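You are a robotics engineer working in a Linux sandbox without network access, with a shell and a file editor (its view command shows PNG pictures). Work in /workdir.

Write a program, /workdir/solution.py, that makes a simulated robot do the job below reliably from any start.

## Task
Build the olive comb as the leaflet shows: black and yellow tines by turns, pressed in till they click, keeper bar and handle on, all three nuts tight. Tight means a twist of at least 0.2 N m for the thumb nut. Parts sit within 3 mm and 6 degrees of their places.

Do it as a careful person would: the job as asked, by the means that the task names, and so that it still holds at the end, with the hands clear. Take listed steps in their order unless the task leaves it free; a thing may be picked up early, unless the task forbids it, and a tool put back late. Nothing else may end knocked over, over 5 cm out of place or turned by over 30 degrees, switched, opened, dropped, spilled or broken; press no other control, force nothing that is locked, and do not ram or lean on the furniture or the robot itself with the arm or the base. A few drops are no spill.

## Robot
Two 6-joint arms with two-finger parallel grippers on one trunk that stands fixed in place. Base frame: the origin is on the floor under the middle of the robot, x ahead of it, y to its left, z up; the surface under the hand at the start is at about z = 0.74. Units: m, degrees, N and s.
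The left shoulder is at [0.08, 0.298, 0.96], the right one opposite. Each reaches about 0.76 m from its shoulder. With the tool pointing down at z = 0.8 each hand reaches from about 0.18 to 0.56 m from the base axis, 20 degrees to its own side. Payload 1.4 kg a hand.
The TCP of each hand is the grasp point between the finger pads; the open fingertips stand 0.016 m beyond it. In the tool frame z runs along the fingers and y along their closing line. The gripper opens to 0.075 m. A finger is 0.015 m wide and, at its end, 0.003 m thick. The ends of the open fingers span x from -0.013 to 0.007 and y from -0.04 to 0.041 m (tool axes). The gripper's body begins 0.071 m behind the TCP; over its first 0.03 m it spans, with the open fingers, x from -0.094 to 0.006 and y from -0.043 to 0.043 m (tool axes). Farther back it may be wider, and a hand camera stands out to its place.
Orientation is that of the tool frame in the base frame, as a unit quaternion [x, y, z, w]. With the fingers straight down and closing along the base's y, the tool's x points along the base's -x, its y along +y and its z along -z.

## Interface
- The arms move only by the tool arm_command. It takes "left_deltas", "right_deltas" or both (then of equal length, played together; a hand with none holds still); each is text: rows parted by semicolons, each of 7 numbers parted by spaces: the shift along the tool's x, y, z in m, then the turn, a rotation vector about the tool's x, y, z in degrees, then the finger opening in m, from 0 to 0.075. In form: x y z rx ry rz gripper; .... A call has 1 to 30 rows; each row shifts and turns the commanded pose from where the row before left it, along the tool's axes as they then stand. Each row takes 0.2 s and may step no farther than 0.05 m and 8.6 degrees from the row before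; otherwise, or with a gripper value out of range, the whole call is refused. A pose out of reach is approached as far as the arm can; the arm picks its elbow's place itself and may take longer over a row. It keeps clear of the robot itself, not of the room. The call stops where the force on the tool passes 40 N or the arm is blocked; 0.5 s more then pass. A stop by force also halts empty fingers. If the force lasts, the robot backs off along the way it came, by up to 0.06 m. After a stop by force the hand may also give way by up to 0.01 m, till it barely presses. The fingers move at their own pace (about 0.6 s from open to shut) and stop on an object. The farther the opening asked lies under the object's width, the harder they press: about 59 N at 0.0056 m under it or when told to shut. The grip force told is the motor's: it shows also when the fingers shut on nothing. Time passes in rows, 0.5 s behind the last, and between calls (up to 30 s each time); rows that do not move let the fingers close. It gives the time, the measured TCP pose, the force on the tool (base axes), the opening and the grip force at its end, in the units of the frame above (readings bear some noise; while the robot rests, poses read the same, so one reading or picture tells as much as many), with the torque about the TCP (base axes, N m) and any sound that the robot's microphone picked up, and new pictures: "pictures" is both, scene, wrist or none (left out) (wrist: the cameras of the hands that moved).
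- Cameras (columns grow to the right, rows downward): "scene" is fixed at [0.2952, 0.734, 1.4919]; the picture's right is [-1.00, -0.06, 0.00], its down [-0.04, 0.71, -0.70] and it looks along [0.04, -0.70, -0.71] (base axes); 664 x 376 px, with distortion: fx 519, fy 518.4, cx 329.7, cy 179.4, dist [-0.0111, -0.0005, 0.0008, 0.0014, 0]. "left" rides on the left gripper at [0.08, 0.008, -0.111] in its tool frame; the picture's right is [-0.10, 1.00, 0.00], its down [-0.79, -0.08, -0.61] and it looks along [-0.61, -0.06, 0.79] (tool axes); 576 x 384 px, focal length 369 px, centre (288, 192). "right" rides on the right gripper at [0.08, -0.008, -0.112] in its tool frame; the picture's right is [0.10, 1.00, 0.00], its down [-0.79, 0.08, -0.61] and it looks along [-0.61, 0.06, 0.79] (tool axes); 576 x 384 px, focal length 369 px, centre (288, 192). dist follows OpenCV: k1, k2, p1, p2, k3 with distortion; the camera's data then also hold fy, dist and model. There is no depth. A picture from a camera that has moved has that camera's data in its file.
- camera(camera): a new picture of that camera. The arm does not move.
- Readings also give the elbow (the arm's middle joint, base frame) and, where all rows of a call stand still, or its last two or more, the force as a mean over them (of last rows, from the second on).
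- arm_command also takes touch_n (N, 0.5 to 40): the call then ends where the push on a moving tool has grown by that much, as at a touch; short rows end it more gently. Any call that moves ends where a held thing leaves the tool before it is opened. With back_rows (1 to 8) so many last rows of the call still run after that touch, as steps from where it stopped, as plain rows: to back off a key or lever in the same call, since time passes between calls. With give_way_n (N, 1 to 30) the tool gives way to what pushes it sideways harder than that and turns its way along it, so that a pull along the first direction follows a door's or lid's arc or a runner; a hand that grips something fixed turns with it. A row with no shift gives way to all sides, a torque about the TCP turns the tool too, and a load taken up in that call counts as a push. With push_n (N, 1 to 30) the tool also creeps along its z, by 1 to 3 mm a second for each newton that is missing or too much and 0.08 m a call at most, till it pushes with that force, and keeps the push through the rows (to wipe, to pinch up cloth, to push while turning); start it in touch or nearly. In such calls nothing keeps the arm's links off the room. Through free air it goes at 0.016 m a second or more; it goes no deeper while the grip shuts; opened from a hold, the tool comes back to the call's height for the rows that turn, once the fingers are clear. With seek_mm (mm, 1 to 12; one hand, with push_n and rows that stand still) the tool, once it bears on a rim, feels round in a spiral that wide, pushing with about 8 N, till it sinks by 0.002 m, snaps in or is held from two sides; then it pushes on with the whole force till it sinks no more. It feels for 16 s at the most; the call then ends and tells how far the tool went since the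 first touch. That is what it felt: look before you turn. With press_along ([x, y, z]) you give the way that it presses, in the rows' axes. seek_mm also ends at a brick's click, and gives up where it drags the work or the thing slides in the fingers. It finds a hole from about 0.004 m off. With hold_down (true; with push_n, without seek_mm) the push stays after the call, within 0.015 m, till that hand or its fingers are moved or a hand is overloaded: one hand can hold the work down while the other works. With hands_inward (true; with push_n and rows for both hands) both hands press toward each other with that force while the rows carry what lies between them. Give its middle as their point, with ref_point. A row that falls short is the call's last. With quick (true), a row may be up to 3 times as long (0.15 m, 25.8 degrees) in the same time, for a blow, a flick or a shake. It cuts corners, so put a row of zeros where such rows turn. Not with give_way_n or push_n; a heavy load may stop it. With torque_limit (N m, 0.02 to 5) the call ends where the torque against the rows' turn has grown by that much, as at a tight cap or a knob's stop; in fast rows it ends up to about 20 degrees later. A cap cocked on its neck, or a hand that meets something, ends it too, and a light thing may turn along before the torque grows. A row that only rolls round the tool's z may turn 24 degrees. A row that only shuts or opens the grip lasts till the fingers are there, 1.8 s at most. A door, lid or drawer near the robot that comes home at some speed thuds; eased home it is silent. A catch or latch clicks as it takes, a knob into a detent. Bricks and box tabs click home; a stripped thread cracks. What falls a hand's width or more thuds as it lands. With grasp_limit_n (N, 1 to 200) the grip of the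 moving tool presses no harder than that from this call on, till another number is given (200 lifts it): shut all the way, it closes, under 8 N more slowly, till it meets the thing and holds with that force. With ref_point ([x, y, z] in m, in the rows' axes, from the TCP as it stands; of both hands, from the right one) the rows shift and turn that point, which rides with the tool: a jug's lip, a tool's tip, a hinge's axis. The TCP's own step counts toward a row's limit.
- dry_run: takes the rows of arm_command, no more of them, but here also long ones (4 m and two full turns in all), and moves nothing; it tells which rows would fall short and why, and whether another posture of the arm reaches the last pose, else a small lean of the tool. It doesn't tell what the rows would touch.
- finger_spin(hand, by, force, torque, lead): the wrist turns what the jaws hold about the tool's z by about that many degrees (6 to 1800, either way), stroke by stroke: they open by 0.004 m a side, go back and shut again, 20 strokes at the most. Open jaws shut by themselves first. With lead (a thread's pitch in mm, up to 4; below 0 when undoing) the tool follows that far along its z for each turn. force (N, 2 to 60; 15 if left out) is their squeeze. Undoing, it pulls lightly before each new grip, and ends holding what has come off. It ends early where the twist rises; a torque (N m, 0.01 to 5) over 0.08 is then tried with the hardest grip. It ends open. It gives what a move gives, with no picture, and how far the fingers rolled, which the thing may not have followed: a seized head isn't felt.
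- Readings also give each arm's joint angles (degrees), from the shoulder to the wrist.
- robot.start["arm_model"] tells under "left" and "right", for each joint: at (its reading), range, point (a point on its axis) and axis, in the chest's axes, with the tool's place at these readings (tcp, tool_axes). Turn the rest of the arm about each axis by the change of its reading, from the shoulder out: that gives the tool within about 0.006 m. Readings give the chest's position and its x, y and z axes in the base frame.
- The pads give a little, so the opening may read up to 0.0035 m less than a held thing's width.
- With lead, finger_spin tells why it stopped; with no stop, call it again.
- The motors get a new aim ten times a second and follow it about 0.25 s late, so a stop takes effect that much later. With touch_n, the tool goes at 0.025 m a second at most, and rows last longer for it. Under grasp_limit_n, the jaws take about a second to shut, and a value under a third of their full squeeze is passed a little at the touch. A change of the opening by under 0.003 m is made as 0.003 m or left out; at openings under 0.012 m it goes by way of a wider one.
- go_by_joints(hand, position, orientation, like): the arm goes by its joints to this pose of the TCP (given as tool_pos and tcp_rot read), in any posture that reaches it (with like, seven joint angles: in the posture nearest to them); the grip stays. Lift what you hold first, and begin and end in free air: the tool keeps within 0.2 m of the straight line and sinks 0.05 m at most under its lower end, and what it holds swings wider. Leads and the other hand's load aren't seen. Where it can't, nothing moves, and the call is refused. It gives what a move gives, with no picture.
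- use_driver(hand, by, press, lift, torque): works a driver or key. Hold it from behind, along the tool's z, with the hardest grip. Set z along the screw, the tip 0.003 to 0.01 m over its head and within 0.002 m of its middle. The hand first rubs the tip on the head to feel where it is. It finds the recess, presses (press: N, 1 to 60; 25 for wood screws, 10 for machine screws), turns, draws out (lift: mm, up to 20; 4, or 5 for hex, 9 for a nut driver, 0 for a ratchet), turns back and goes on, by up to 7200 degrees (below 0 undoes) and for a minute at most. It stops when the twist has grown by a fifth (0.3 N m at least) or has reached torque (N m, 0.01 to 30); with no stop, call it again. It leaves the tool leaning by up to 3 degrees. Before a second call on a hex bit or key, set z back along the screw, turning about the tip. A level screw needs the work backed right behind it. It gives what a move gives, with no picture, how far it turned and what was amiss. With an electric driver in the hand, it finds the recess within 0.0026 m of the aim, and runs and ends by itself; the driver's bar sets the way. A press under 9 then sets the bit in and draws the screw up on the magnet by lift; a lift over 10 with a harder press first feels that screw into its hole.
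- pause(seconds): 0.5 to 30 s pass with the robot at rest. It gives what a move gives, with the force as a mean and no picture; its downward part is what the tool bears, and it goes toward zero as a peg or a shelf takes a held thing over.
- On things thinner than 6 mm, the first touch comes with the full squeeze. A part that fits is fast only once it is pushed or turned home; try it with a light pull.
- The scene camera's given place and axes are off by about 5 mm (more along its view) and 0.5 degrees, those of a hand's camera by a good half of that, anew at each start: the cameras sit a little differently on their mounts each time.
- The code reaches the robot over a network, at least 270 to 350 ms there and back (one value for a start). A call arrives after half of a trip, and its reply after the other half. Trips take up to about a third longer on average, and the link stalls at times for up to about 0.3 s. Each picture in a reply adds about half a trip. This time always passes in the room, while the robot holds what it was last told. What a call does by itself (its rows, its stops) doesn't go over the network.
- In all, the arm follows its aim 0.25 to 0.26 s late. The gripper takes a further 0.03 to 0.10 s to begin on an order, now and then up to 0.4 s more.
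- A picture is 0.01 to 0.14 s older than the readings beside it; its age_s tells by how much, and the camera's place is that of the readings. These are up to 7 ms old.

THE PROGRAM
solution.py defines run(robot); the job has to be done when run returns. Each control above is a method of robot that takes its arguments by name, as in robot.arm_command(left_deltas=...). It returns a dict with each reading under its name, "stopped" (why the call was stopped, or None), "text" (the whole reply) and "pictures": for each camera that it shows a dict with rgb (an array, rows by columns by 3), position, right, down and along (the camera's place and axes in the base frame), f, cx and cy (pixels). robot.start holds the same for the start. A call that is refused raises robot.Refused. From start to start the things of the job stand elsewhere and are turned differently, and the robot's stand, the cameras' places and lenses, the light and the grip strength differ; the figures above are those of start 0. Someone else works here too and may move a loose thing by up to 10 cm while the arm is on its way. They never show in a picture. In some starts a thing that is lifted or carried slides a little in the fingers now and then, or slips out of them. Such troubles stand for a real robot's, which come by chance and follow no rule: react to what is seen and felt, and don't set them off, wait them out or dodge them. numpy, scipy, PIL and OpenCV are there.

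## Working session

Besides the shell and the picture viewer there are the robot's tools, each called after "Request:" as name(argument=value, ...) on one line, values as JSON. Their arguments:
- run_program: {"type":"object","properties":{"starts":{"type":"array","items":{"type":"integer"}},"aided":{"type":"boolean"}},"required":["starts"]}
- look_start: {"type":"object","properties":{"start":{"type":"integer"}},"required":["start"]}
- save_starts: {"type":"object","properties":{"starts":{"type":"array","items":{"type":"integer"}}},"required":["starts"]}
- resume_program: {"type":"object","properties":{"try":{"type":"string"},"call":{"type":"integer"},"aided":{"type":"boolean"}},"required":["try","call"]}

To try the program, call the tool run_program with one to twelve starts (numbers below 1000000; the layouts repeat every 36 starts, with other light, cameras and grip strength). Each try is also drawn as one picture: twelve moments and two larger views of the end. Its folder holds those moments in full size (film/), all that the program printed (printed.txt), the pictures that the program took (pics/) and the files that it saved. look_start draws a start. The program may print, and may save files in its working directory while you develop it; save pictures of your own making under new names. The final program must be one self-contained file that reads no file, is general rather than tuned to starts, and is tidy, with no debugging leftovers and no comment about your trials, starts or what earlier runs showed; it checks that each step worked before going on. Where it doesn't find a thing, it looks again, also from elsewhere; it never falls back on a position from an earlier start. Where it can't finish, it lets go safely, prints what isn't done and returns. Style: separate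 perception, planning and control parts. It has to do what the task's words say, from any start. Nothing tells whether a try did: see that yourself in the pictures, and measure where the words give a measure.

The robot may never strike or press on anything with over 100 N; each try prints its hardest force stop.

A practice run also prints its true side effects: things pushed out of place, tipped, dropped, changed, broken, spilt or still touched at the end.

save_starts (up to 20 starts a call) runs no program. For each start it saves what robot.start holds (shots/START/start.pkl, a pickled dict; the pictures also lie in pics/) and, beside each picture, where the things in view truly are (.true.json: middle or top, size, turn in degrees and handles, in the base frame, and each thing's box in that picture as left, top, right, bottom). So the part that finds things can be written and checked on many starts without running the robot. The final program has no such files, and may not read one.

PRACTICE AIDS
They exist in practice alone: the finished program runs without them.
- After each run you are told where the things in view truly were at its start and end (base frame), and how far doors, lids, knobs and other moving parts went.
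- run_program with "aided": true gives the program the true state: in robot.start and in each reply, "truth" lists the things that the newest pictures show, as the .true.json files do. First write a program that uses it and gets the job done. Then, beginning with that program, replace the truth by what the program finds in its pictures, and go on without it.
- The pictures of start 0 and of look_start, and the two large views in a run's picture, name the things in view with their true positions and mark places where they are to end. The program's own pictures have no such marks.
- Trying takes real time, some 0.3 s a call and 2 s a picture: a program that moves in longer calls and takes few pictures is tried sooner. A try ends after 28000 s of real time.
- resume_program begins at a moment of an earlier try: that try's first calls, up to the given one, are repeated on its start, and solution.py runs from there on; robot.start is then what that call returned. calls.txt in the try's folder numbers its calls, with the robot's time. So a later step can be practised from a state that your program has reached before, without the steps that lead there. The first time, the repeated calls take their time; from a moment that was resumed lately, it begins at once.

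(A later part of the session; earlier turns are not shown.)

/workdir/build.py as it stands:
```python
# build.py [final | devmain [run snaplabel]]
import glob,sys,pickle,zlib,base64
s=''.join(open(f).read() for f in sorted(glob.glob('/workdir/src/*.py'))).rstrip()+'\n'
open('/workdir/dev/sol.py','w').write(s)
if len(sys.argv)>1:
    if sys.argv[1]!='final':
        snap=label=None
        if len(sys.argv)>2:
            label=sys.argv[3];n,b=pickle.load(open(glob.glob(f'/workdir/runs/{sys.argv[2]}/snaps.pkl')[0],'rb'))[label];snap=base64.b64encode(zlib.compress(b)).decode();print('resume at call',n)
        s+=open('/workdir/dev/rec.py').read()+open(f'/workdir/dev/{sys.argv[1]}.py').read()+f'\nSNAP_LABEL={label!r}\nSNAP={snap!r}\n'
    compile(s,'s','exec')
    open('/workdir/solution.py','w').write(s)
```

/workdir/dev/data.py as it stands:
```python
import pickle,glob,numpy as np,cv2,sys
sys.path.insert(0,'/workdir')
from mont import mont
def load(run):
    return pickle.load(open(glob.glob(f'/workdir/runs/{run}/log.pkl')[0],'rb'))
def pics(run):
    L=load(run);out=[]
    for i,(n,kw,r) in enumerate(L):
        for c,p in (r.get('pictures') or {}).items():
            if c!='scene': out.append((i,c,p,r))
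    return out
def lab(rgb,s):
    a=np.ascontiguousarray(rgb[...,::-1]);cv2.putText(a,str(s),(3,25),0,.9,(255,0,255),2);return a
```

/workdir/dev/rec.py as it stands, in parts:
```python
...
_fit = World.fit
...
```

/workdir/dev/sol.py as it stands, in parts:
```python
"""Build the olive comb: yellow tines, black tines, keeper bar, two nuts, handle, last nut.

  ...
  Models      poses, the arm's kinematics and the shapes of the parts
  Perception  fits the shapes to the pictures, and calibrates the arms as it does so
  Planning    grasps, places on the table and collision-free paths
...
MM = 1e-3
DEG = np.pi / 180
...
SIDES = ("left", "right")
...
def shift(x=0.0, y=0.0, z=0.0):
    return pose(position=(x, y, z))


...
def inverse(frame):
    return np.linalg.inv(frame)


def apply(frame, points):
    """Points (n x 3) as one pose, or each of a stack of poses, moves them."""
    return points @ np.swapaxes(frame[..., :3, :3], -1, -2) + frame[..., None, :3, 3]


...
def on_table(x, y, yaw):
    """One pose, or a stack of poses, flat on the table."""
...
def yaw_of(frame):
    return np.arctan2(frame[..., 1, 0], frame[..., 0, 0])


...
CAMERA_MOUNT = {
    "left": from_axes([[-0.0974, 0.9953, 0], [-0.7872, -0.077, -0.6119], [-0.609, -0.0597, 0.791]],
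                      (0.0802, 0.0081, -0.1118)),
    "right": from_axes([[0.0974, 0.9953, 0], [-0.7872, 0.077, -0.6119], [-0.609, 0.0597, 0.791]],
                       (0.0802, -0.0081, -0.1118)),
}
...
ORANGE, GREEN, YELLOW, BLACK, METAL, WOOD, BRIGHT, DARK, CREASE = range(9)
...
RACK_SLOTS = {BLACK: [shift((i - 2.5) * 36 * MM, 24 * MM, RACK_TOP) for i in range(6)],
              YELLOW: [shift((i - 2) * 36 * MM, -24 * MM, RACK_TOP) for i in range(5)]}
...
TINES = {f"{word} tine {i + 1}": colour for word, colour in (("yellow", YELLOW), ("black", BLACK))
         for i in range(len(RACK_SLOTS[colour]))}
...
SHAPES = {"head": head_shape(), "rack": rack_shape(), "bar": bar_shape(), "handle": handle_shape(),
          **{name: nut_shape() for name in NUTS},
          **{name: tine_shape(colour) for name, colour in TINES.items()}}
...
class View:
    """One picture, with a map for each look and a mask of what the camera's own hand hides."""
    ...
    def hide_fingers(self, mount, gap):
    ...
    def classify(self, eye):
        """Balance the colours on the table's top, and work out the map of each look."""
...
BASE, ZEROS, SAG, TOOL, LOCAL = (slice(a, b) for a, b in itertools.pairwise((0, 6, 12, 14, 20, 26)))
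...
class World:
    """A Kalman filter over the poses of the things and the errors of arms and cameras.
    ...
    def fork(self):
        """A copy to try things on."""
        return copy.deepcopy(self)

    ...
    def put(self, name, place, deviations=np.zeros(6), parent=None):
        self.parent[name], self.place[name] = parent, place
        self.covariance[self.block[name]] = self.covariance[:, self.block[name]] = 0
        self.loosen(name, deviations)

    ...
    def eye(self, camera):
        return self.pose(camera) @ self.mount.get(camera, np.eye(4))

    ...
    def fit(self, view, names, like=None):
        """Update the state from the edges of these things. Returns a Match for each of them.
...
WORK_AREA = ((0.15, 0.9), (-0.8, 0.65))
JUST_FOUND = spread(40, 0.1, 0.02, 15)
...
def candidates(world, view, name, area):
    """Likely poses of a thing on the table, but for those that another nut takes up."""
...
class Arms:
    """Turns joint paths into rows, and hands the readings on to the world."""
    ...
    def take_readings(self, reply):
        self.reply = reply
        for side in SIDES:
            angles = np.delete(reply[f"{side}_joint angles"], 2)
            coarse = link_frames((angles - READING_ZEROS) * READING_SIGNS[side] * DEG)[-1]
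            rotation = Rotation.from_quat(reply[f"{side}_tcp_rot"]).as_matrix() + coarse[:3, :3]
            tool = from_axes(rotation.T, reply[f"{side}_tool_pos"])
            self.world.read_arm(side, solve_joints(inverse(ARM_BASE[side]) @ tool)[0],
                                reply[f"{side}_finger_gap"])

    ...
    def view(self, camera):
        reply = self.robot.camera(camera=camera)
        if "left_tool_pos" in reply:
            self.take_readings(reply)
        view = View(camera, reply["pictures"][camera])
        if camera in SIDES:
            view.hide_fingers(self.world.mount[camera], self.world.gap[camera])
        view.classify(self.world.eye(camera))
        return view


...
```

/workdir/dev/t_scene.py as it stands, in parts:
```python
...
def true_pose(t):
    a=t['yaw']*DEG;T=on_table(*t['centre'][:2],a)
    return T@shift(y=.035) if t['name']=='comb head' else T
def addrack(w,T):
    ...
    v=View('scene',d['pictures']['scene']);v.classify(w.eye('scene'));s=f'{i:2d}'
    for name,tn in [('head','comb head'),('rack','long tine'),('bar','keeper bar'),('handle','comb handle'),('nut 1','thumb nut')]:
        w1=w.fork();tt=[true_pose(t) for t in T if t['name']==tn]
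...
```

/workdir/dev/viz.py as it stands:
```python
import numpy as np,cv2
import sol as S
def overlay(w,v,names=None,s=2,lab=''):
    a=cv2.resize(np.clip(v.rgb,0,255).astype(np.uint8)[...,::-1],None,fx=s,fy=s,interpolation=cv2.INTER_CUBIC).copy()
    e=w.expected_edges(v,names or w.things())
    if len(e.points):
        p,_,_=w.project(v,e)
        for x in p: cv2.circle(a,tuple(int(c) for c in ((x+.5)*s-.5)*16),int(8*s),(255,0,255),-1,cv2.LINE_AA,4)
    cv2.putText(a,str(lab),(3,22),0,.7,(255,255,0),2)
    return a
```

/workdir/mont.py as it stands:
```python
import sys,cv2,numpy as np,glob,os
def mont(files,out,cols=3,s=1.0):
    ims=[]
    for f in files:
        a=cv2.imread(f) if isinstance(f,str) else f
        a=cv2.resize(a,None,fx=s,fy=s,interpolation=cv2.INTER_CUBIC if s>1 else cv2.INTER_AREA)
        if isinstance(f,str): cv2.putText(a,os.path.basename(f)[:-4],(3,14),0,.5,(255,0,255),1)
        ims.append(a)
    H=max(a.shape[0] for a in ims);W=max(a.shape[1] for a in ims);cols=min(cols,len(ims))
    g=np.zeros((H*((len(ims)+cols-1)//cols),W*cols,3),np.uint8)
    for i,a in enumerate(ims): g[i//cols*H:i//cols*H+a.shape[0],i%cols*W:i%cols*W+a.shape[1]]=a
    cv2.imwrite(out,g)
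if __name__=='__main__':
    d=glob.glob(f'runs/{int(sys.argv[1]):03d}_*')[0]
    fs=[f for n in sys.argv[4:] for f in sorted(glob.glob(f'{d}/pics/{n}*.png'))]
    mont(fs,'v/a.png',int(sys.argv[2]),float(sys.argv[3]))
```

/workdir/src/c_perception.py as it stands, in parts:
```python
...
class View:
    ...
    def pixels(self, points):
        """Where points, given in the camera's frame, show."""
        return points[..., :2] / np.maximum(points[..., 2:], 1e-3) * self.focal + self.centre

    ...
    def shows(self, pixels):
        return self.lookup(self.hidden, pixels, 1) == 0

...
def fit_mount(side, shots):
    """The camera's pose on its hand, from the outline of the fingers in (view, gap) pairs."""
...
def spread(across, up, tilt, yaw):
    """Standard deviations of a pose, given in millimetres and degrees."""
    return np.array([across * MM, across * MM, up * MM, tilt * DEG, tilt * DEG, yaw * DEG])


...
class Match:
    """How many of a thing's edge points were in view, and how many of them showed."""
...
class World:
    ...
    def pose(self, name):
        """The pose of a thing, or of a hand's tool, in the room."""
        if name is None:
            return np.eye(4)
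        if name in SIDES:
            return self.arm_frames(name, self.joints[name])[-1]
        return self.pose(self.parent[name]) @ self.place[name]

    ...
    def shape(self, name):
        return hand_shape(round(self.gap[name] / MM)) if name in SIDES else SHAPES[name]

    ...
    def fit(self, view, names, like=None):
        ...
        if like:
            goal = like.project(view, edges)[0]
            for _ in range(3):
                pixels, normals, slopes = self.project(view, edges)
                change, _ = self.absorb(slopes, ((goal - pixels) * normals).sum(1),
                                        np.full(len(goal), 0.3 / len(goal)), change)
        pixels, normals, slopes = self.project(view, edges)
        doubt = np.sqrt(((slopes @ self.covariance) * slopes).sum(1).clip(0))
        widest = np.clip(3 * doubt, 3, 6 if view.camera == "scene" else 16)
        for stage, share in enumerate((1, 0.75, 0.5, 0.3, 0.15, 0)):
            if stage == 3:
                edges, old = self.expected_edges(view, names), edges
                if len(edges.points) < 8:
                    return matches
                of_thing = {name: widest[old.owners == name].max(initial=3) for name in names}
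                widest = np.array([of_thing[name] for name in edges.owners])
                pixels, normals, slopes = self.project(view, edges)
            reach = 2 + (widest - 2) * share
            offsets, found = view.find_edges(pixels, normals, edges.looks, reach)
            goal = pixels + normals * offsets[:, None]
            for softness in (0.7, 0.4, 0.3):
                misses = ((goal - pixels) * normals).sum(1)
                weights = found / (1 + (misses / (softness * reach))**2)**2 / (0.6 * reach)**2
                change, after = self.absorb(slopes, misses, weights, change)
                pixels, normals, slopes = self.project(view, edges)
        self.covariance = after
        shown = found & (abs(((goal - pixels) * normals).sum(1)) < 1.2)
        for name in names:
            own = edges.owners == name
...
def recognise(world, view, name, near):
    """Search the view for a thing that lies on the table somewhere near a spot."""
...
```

View /workdir/runs/007_start25/film.png

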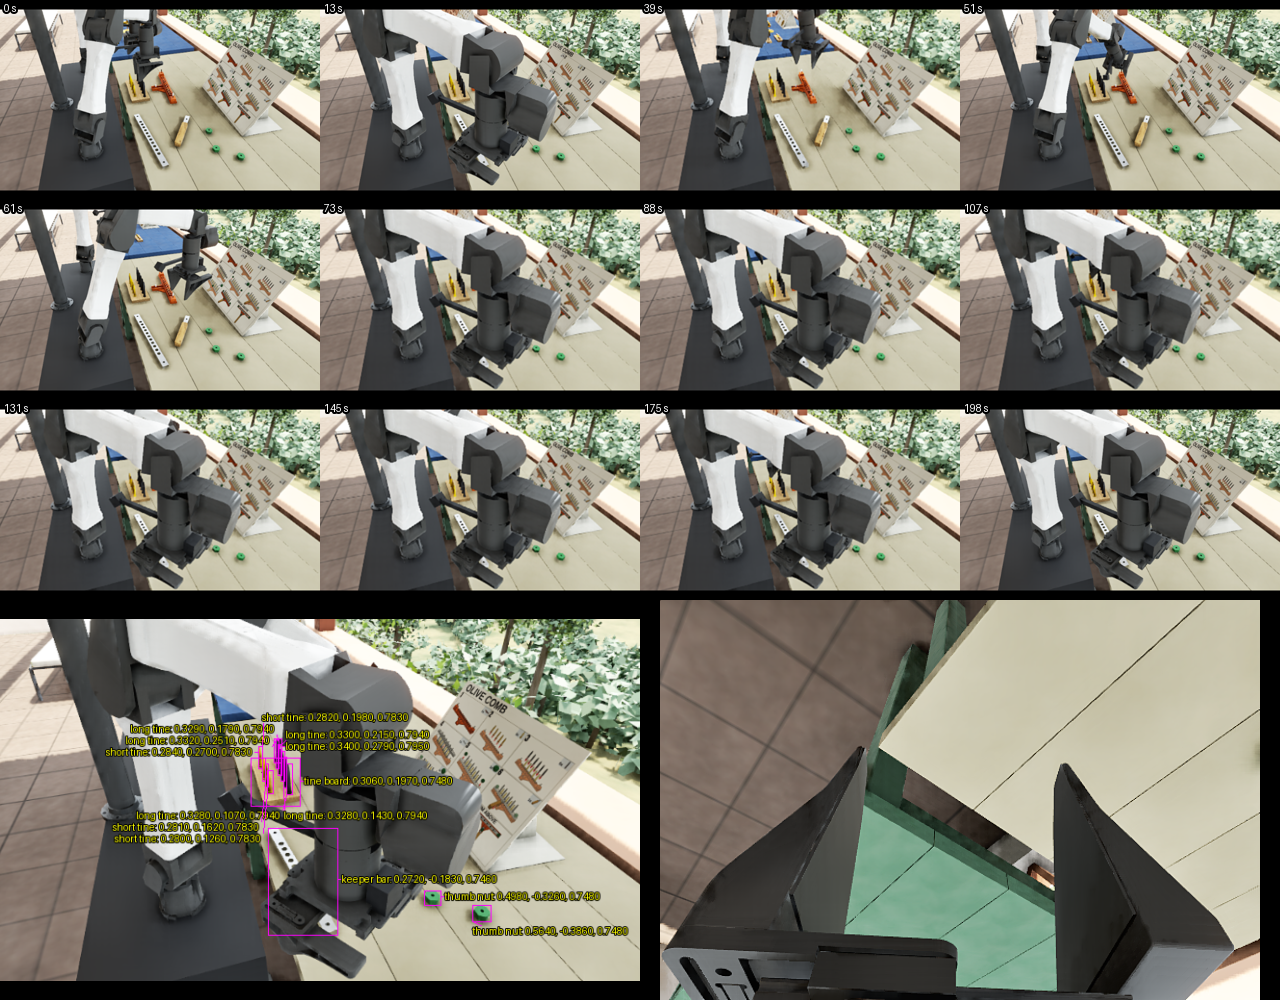

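```bash
cd /workdir/dev && export OMP_NUM_THREADS=1 && ls ../runs/007_start25/pics | tr '\n' ' ' | head -c 600; cat > rp.py <<'E'
import pickle,glob,zlib,sys,os,numpy as np,cv2,json
sys.path.insert(0,'/workdir');sys.path.insert(0,'/workdir/dev')
from mont import mont
from sol import *
import sol as S
from viz import overlay
np.set_printoptions(precision=2,suppress=True,linewidth=200)
class U(pickle.Unpickler):
    def find_class(s,m,n): return getattr(S,n) if m in('solution','__main__') else super().find_class(m,n)
def loads(b):
    import io;return U(io.BytesIO(b)).load()
class Run:
    def __init__(s,run):
        s.d=sorted(glob.glob(f'/workdir/runs/{run}*'))[0] if not os.path.isdir(f'/workdir/runs/{run}') else f'/workdir/runs/{run}';s.L=pickle.load(open(s.d+'/log.pkl','rb'))
        s.P=[i for i,(n,k,r) in enumerate(s.L) if r.get('pictures')]
    def pic(s,i,c=None):
        r=s.L[i][2];c=c or list(r['pictures'])[0];p=dict(r['pictures'][c])
        if p['rgb'] is None: p['rgb']=cv2.imread(f'{s.d}/pics/{s.P.index(i):03d}_{c}.png')[...,::-1]
        return c,p
    def bgr(s,i,c=None):
        a=np.ascontiguousarray(s.pic(i,c)[1]['rgb'][...,::-1]).copy();cv2.putText(a,str(i),(3,22),0,.7,(255,255,0),2);return a
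    def world(s,i):
        w=World.__new__(World);w.__dict__.update(loads(zlib.decompress(s.L[i][2]['world'])));s.read(w,i);return w
    def read(s,w,i):
        a=Arms.__new__(Arms);a.world=w
        while 'left_tool_pos' not in s.L[i][2]: i-=1
        a.take_readings(s.L[i][2])
    def view(s,i,w=None,c=None):
        w=w or s.world(i);c,p=s.pic(i,c);v=View(c,p)
        if c in SIDES: v.hide_fingers(w.mount[c],w.gap[c])
        v.classify(w.eye(c));return w,v
def show(ims,cols=2,s=1): mont(ims,'/workdir/v/a.png',cols,s)
if __name__=='__main__':
    R=Run(sys.argv[1]);print(R.P);show([R.bgr(int(i)) for i in sys.argv[4:]],int(sys.argv[2]),float(sys.argv[3]))
E
cat > t2.py <<'E'
from rp import *
R=Run('007');print(R.P, list(R.L[15][2].keys()))
ims=[]
for i in (15,21):
    w,v=R.view(i)
    P=candidates(w,v,'head',WORK_AREA)[0];w.put('head',P,JUST_FOUND);like=w.fork()
    for k in range(6):
        t=w.fork();print(t.fit(v,['head'],like),t.errors['right'][ZEROS]/DEG);like=t
    ims.append(overlay(t,v,s=1.5,lab=i))
    for h in SIDES: print((inverse(CAMERA_MOUNT[h])@w.mount[h])[:3,3]/MM)
for i in (101,109):
    w,v=R.view(i);ims.append(overlay(w,v,s=1.5,lab=i))
show(ims)
E
python t2.py
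```

```text
000_left.json 000_left.png 000_right.json 000_right.png 000_scene.json 000_scene.png 002_left.json 002_left.png 006_right.json 006_right.png 009_scene.json 009_scene.png 011_right.json 011_right.png 014_right.json 014_right.png 016_right.json 016_right.png 019_right.json 019_right.png 021_right.json 021_right.png 024_right.json 024_right.png 026_right.json 026_right.png 029_right.json 029_right.png 031_right.json 031_right.png 032_scene.json 032_scene.png 034_right.json 034_right.png 036_scene.json 036_scene.png 038_right.json 038_right.png 039_scene.json 039_scene.png 041_right.json 041_right[0, 2, 5, 7, 9, 11, 13, 15, 17, 19, 21, 23, 25, 26, 28, 29, 31, 32, 34, 35, 37, 38, 40, 42, 44, 46, 48, 50, 52, 54, 59, 61, 64, 69, 79, 84, 86, 91, 93, 96, 101, 109] ['stopped', 'text', 'taken', 'truth', 'pictures', 'world', 'aim_before'][ WARN:0@0.267] global loadsave.cpp:275 findDecoder imread_('/workdir/runs/007_start25/pics/007_right.png'): can't open/read file: check file path/integrity
Traceback (most recent call last):
  File "/workdir/dev/t2.py", line 5, in <module>
    w,v=R.view(i)
        ~~~~~~^^^
  File "/workdir/dev/rp.py", line 29, in view
    w=w or s.world(i);c,p=s.pic(i,c);v=View(c,p)
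                          ~~~~~^^^^^
  File "/workdir/dev/rp.py", line 18, in pic
    if p['rgb'] is None: p['rgb']=cv2.imread(f'{s.d}/pics/{s.P.index(i):03d}_{c}.png')[...,::-1]
                                  ~~~~~~~~~~~~~~~~~~~~~~~~~~~~~~~~~~~~~~~~~~~~~~~~~~~~^^^^^^^^^^
TypeError: 'NoneType' object is not subscriptable
```

View /workdir/v/a.png

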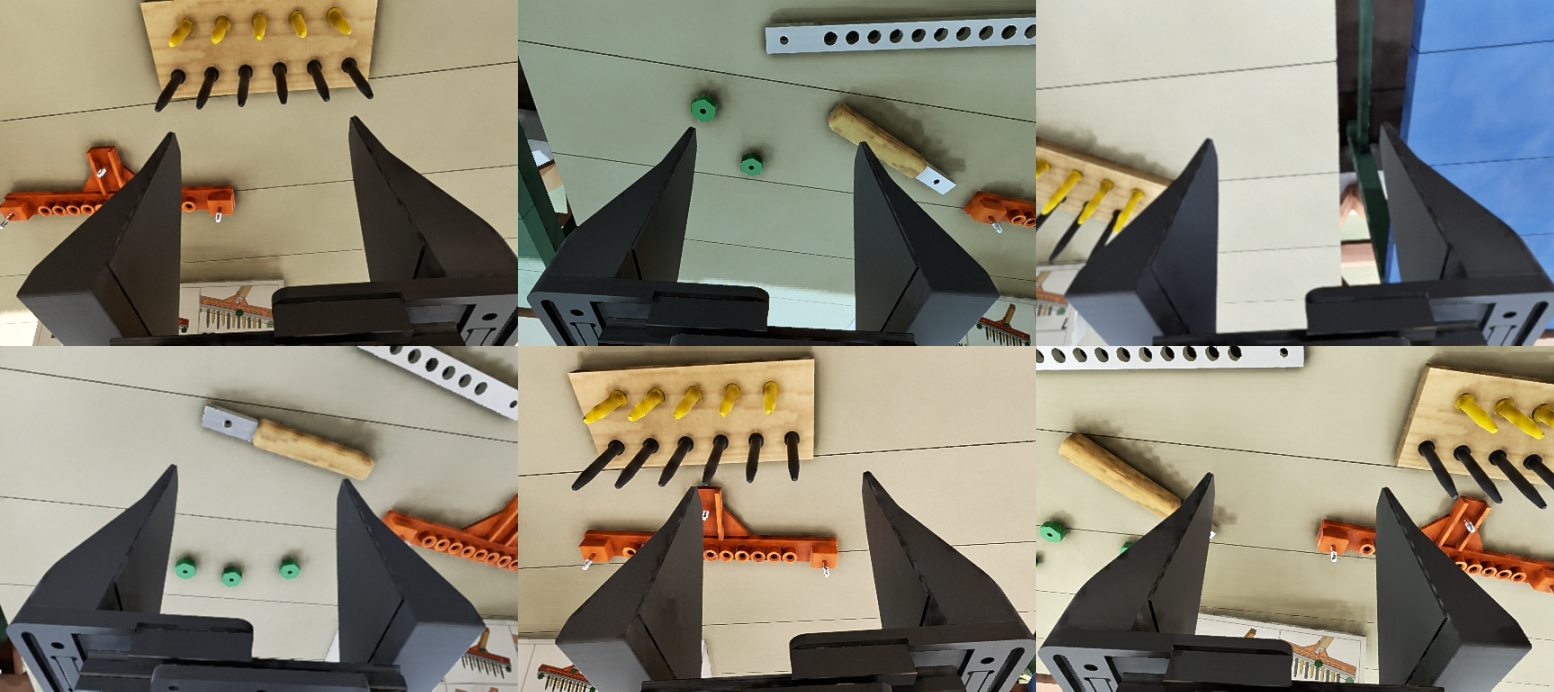

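```bash
cd /workdir/dev && export OMP_NUM_THREADS=1 && python - <<'E'
s=open('rp.py').read()
s=s.replace("""cv2.imread(f'{s.d}/pics/{s.P.index(i):03d}_{c}.png')""","""cv2.imread(sorted(glob.glob(f'{s.d}/pics/*_{c}.png'),key=lambda f:int(os.path.basename(f).split('_')[0]))[-sum(1 for k in s.P if k>=i and c in s.L[k][2]['pictures'])])""")
open('rp.py','w').write(s)
E
python t2.py; head -20 ../runs/007_start25/calls.txt | cut -c1-120; python -c "
from rp import *
R=Run('007');print(R.L[15][2]['text'],R.L[15][2]['taken'],R.L[15][2]['pictures'])"
```

```text
[0, 2, 5, 7, 9, 11, 13, 15, 17, 19, 21, 23, 25, 26, 28, 29, 31, 32, 34, 35, 37, 38, 40, 42, 44, 46, 48, 50, 52, 54, 59, 61, 64, 69, 79, 84, 86, 91, 93, 96, 101, 109] ['stopped', 'text', 'taken', 'truth', 'pictures', 'world', 'aim_before']
{'head': Match(expected=447, shown=372)} [ 0.01  0.18  0.13  1.7  -0.98  0.71]
{'head': Match(expected=453, shown=378)} [ 0.01  0.18  0.13  1.71 -0.96  0.68]
{'head': Match(expected=452, shown=385)} [ 0.01  0.17  0.13  1.78 -0.97  0.68]
{'head': Match(expected=452, shown=375)} [ 0.01  0.18  0.13  1.71 -0.94  0.66]
{'head': Match(expected=451, shown=380)} [ 0.01  0.17  0.13  1.79 -0.96  0.68]
{'head': Match(expected=450, shown=369)} [ 0.01  0.18  0.13  1.7  -0.94  0.67]
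[-1.51 -0.51 -3.02]
[-1.03 -1.22 -1.08]
{'head': Match(expected=448, shown=213)} [-0.02  0.21  0.11  0.36  2.63 -2.83]
{'head': Match(expected=452, shown=236)} [-0.    0.37  0.18 -0.92  1.6  -1.58]
{'head': Match(expected=452, shown=224)} [ 0.    0.32  0.16 -0.26  1.   -0.91]
{'head': Match(expected=451, shown=230)} [-0.    0.36  0.18 -0.96  1.3  -1.24]
{'head': Match(expected=441, shown=232)} [ 0.    0.4   0.19 -1.38  1.22 -1.12]
{'head': Match(expected=450, shown=222)} [ 0.    0.4   0.19 -1.14  0.98 -0.85]
[-1.51 -0.51 -3.02]
[-1.03 -1.22 -1.08]
1 1.9 s arm_command
2 2.2 s camera
3 5.9 s arm_command
4 9.2 s arm_command
5 9.4 s camera
6 13.1 s arm_command
7 13.4 s camera
8 17.0 s arm_command
9 17.3 s camera
10 20.8 s arm_command
11 21.1 s camera
12 24.8 s arm_command
13 25.1 s camera
14 31.1 s arm_command
15 31.4 s camera
16 34.4 s arm_command
17 34.7 s camera
18 38.6 s arm_command
19 38.8 s camera
20 43.1 s arm_command
taken  {'right': {'position': array([ 0.32, -0.01,  0.99]), 'right': array([-0.81,  0.58, -0.04]), 'down': array([0.25, 0.41, 0.88]), 'along': array([ 0.53,  0.7 , -0.48]), 'f': 368.6, 'cx': 288.0, 'cy': 192.0, 'age_s': 0.043, 'rgb': None}}
```

View /workdir/v/a.png

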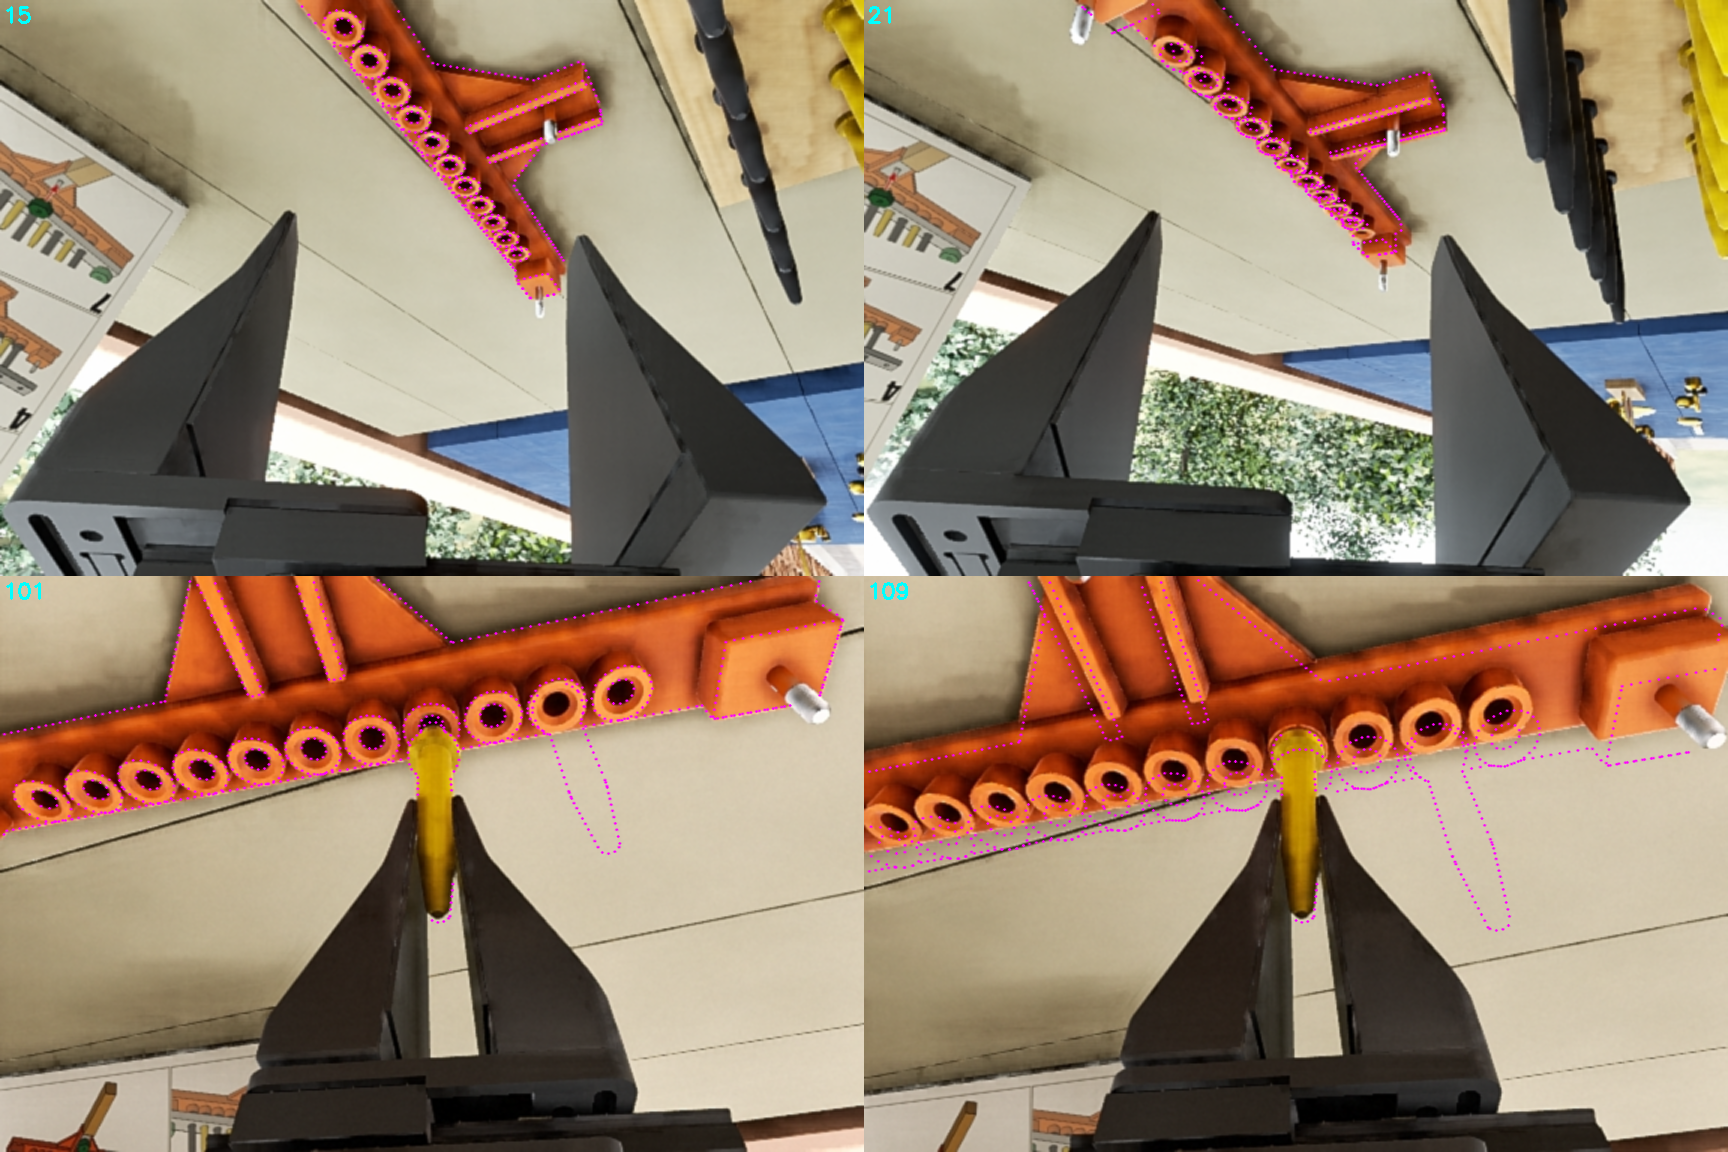

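```bash
cd /workdir/dev && export OMP_NUM_THREADS=1 && cat > t_acq.py <<'E'
from data import *
from rp import *
import time,tab
def rd(w,r):
    a=Arms.__new__(Arms);a.world=w;a.take_readings(r)
def addrack(w,T):
    w.put('rack',T,JUST_FOUND)
    for c in (BLACK,YELLOW):
        for n,s in zip([n for n in TINES if TINES[n]==c],RACK_SLOTS[c]): w.put(n,s,spread(.2,.1,.5,0),parent='rack')
def true_pose(t):
    a=t['yaw']*DEG;T=on_table(*t['centre'][:2],a)
    return T@shift(y=.035) if t['name']=='comb head' else T
last=[None];_fit=World.fit
def fit(s,*a,**k):
    m=_fit(s,*a,**k);last[0]=sum(m.values(),Match());return m
World.fit=fit
for run in sys.argv[1:]:
    L=load(run);w0=World(L[0][2]['pictures']['scene'])
    for h in SIDES: w0.mount[h]=fit_mount(h,[(View(c,p),r[h+'_finger_gap']) for i,c,p,r in pics(run) if c==h][:3])
    T=[t for n,k,r in L for t in r.get('truth',[])]
    P={n:true_pose([t for t in T if t['name']==tn][0]) for n,tn in [('head','comb head'),('bar','keeper bar'),('handle','comb handle')]}
    tt={tuple(np.round(t['centre'][:2],2)):true_pose(t) for t in T if t['name']=='long tine'}.values();P['rack']=on_table(*np.mean([t[:2,3] for t in tt],0),yaw_of(list(tt)[0]))@shift(y=-.024)
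    for name in P:
        s=f'{run} {name}:';t0=time.time();k=0
        for i,c,p,r in pics(run):
            w=w0.fork();rd(w,r);v=View(c,p);v.hide_fingers(w.mount[c],w.gap[c])
            vis=v.shows(v.pixels(apply(inverse(w.eye(c))@P[name],SHAPES[name].cloud))).mean()
            if vis<.8 or k>=8: continue
            v.classify(w.eye(c));k+=1
            addrack(w,np.eye(4)) if name=='rack' else w.put(name,np.eye(4))
            ok=recognise(w,v,name,P[name][:3,3])
            s+=' %d:%s%.2f'%(i,'+' if ok else '-',last[0].share)
        print(s,'%.1fs'%((time.time()-t0)/max(k,1)))
E
python t_acq.py 005_start0 005_start2 > /tmp/a & python t_acq.py 005_start11 005_start25; wait; cat /tmp/a
```

```text
005_start11 head: 61:+0.92 64:+0.84 67:+0.84 97:-0.38 1.1s
005_start11 bar: 82:+1.00 88:+1.00 0.5s
005_start11 handle: 0:+0.81 88:+0.76 103:+0.82 106:+0.83 0.4s
005_start11 rack: 32:+0.94 35:+0.94 38:+0.93 41:+0.94 44:+0.92 56:+0.94 127:+0.91 128:+0.93 0.9s
005_start25 head: 5:+0.76 11:+0.82 17:+0.83 38:+0.92 44:+0.83 53:-0.25 56:+0.85 61:+0.82 0.7s
005_start25 bar: 85:+0.99 88:+1.00 0.5s
005_start25 handle: 0:+0.51 88:+0.63 100:+0.56 103:+0.72 106:+0.59 0.5s
005_start25 rack: 0:+0.98 14:+0.98 1.0s
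005_start0 head: 35:+0.86 41:+0.85 44:+0.87 50:+0.90 53:-0.17 56:+0.85 61:+0.90 67:+0.94 0.7s
005_start0 bar: 91:+1.00 94:+1.00 97:+1.00 0.4s
005_start0 handle: 0:-0.17 44:-0.46 47:-0.49 82:+0.56 85:+0.63 88:+0.65 91:+0.61 97:+0.62 0.5s
005_start0 rack: 17:+0.98 1.2s
005_start2 head: 0:+0.90 61:+0.85 64:+0.91 67:+0.88 70:+0.79 79:+0.89 0.7s
005_start2 bar: 0.2s
005_start2 handle: 0:+0.82 2:+0.68 0.4s
005_start2 rack: 32:+0.94 35:+0.96 38:+0.95 41:+0.96 44:+0.95 47:+0.94 50:+0.95 53:+0.94 1.1s
```

```bash
cd /workdir/dev && export OMP_NUM_THREADS=1 && python - <<'E'
s=open('../src/c_perception.py').read()
s=s.replace("6 if view.camera == \"scene\" else 16)","6 if view.camera == \"scene\" else 22)")
s=s.replace("""            goal = pixels + normals * offsets[:, None]
""","""            found &= (reach < 9) | ~np.isin(edges.looks, (CREASE, DARK))    # these come in rows
            goal = pixels + normals * offsets[:, None]
""")
s=s.replace("enumerate((1, 0.75, 0.5, 0.3, 0.15, 0))","enumerate((1, 0.7, 0.4, 0.22, 0.1, 0))")
open('../src/c_perception.py','w').write(s)
E
python ../build.py; (python t_acq.py 005_start0 005_start2 > /tmp/a & python t_acq.py 005_start11 005_start25; wait; cat /tmp/a) | grep -v bar
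cat > t3.py <<'E'
import sys;sys.argv=sys.argv[:1]
from t_acq import *
ims=[]
for run,ii in (('005_start0',(103,106)),('005_start25',(103,106)),('005_start11',(103,106))):
    L=load(run);w0=World(L[0][2]['pictures']['scene'])
    h='right';w0.mount[h]=fit_mount(h,[(View(c,p),r[h+'_finger_gap']) for i,c,p,r in pics(run) if c==h][:3])
    T=[t for n,k,r in L for t in r.get('truth',[]) if t['name']=='comb handle'][0]
    for i,c,p,r in pics(run):
        if i in ii:
            w=w0.fork();rd(w,r);v=View(c,p);v.hide_fingers(w.mount[c],w.gap[c]);v.classify(w.eye(c));w.put('handle',np.eye(4))
            print(recognise(w,v,'handle',T['centre']))
            a=overlay(w,v,s=3);m=v.pixels(apply(inverse(w.eye(c))@w.pose('handle'),SHAPES['handle'].corners))*3
            x0,y0=np.maximum(m.min(0)-20,0).astype(int);x1,y1=(m.max(0)+20).astype(int);a=a[y0:y1,x0:x1]
            if a.size: ims.append(a if a.shape[1]>a.shape[0] else np.ascontiguousarray(np.rot90(a)))
show(ims,2,.8)
E
python t3.py
```

```text
005_start11 head: 61:+0.91 64:+0.84 67:+0.84 97:-0.57 0.8s
005_start11 handle: 0:+0.82 88:+0.72 103:+0.83 106:+0.78 0.4s
005_start11 rack: 32:+0.94 35:+0.94 38:+0.92 41:+0.94 44:+0.93 56:+0.95 127:+0.93 128:+0.94 0.9s
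005_start25 head: 5:+0.77 11:+0.81 17:+0.84 38:+0.94 44:+0.83 53:+0.78 56:+0.86 61:+0.81 0.4s
005_start25 handle: 0:+0.54 88:+0.63 100:+0.58 103:+0.71 106:+0.56 0.3s
005_start25 rack: 0:+0.98 14:+0.97 0.9s
005_start0 head: 35:+0.84 41:+0.85 44:+0.87 50:+0.91 53:+0.87 56:+0.87 61:+0.90 67:+0.96 0.7s
005_start0 handle: 0:+0.59 44:-0.49 47:-0.48 82:+0.54 85:+0.59 88:+0.64 91:+0.65 97:+0.63 0.4s
005_start0 rack: 17:+0.97 1.0s
005_start2 head: 0:+0.90 61:+0.84 64:+0.90 67:+0.87 70:+0.78 79:+0.88 0.5s
005_start2 handle: 0:+0.82 2:+0.68 0.3s
005_start2 rack: 32:+0.94 35:+0.96 38:+0.93 41:+0.95 44:+0.95 47:+0.94 50:+0.95 53:+0.94 0.8s
True
True
True
True
True
True
```

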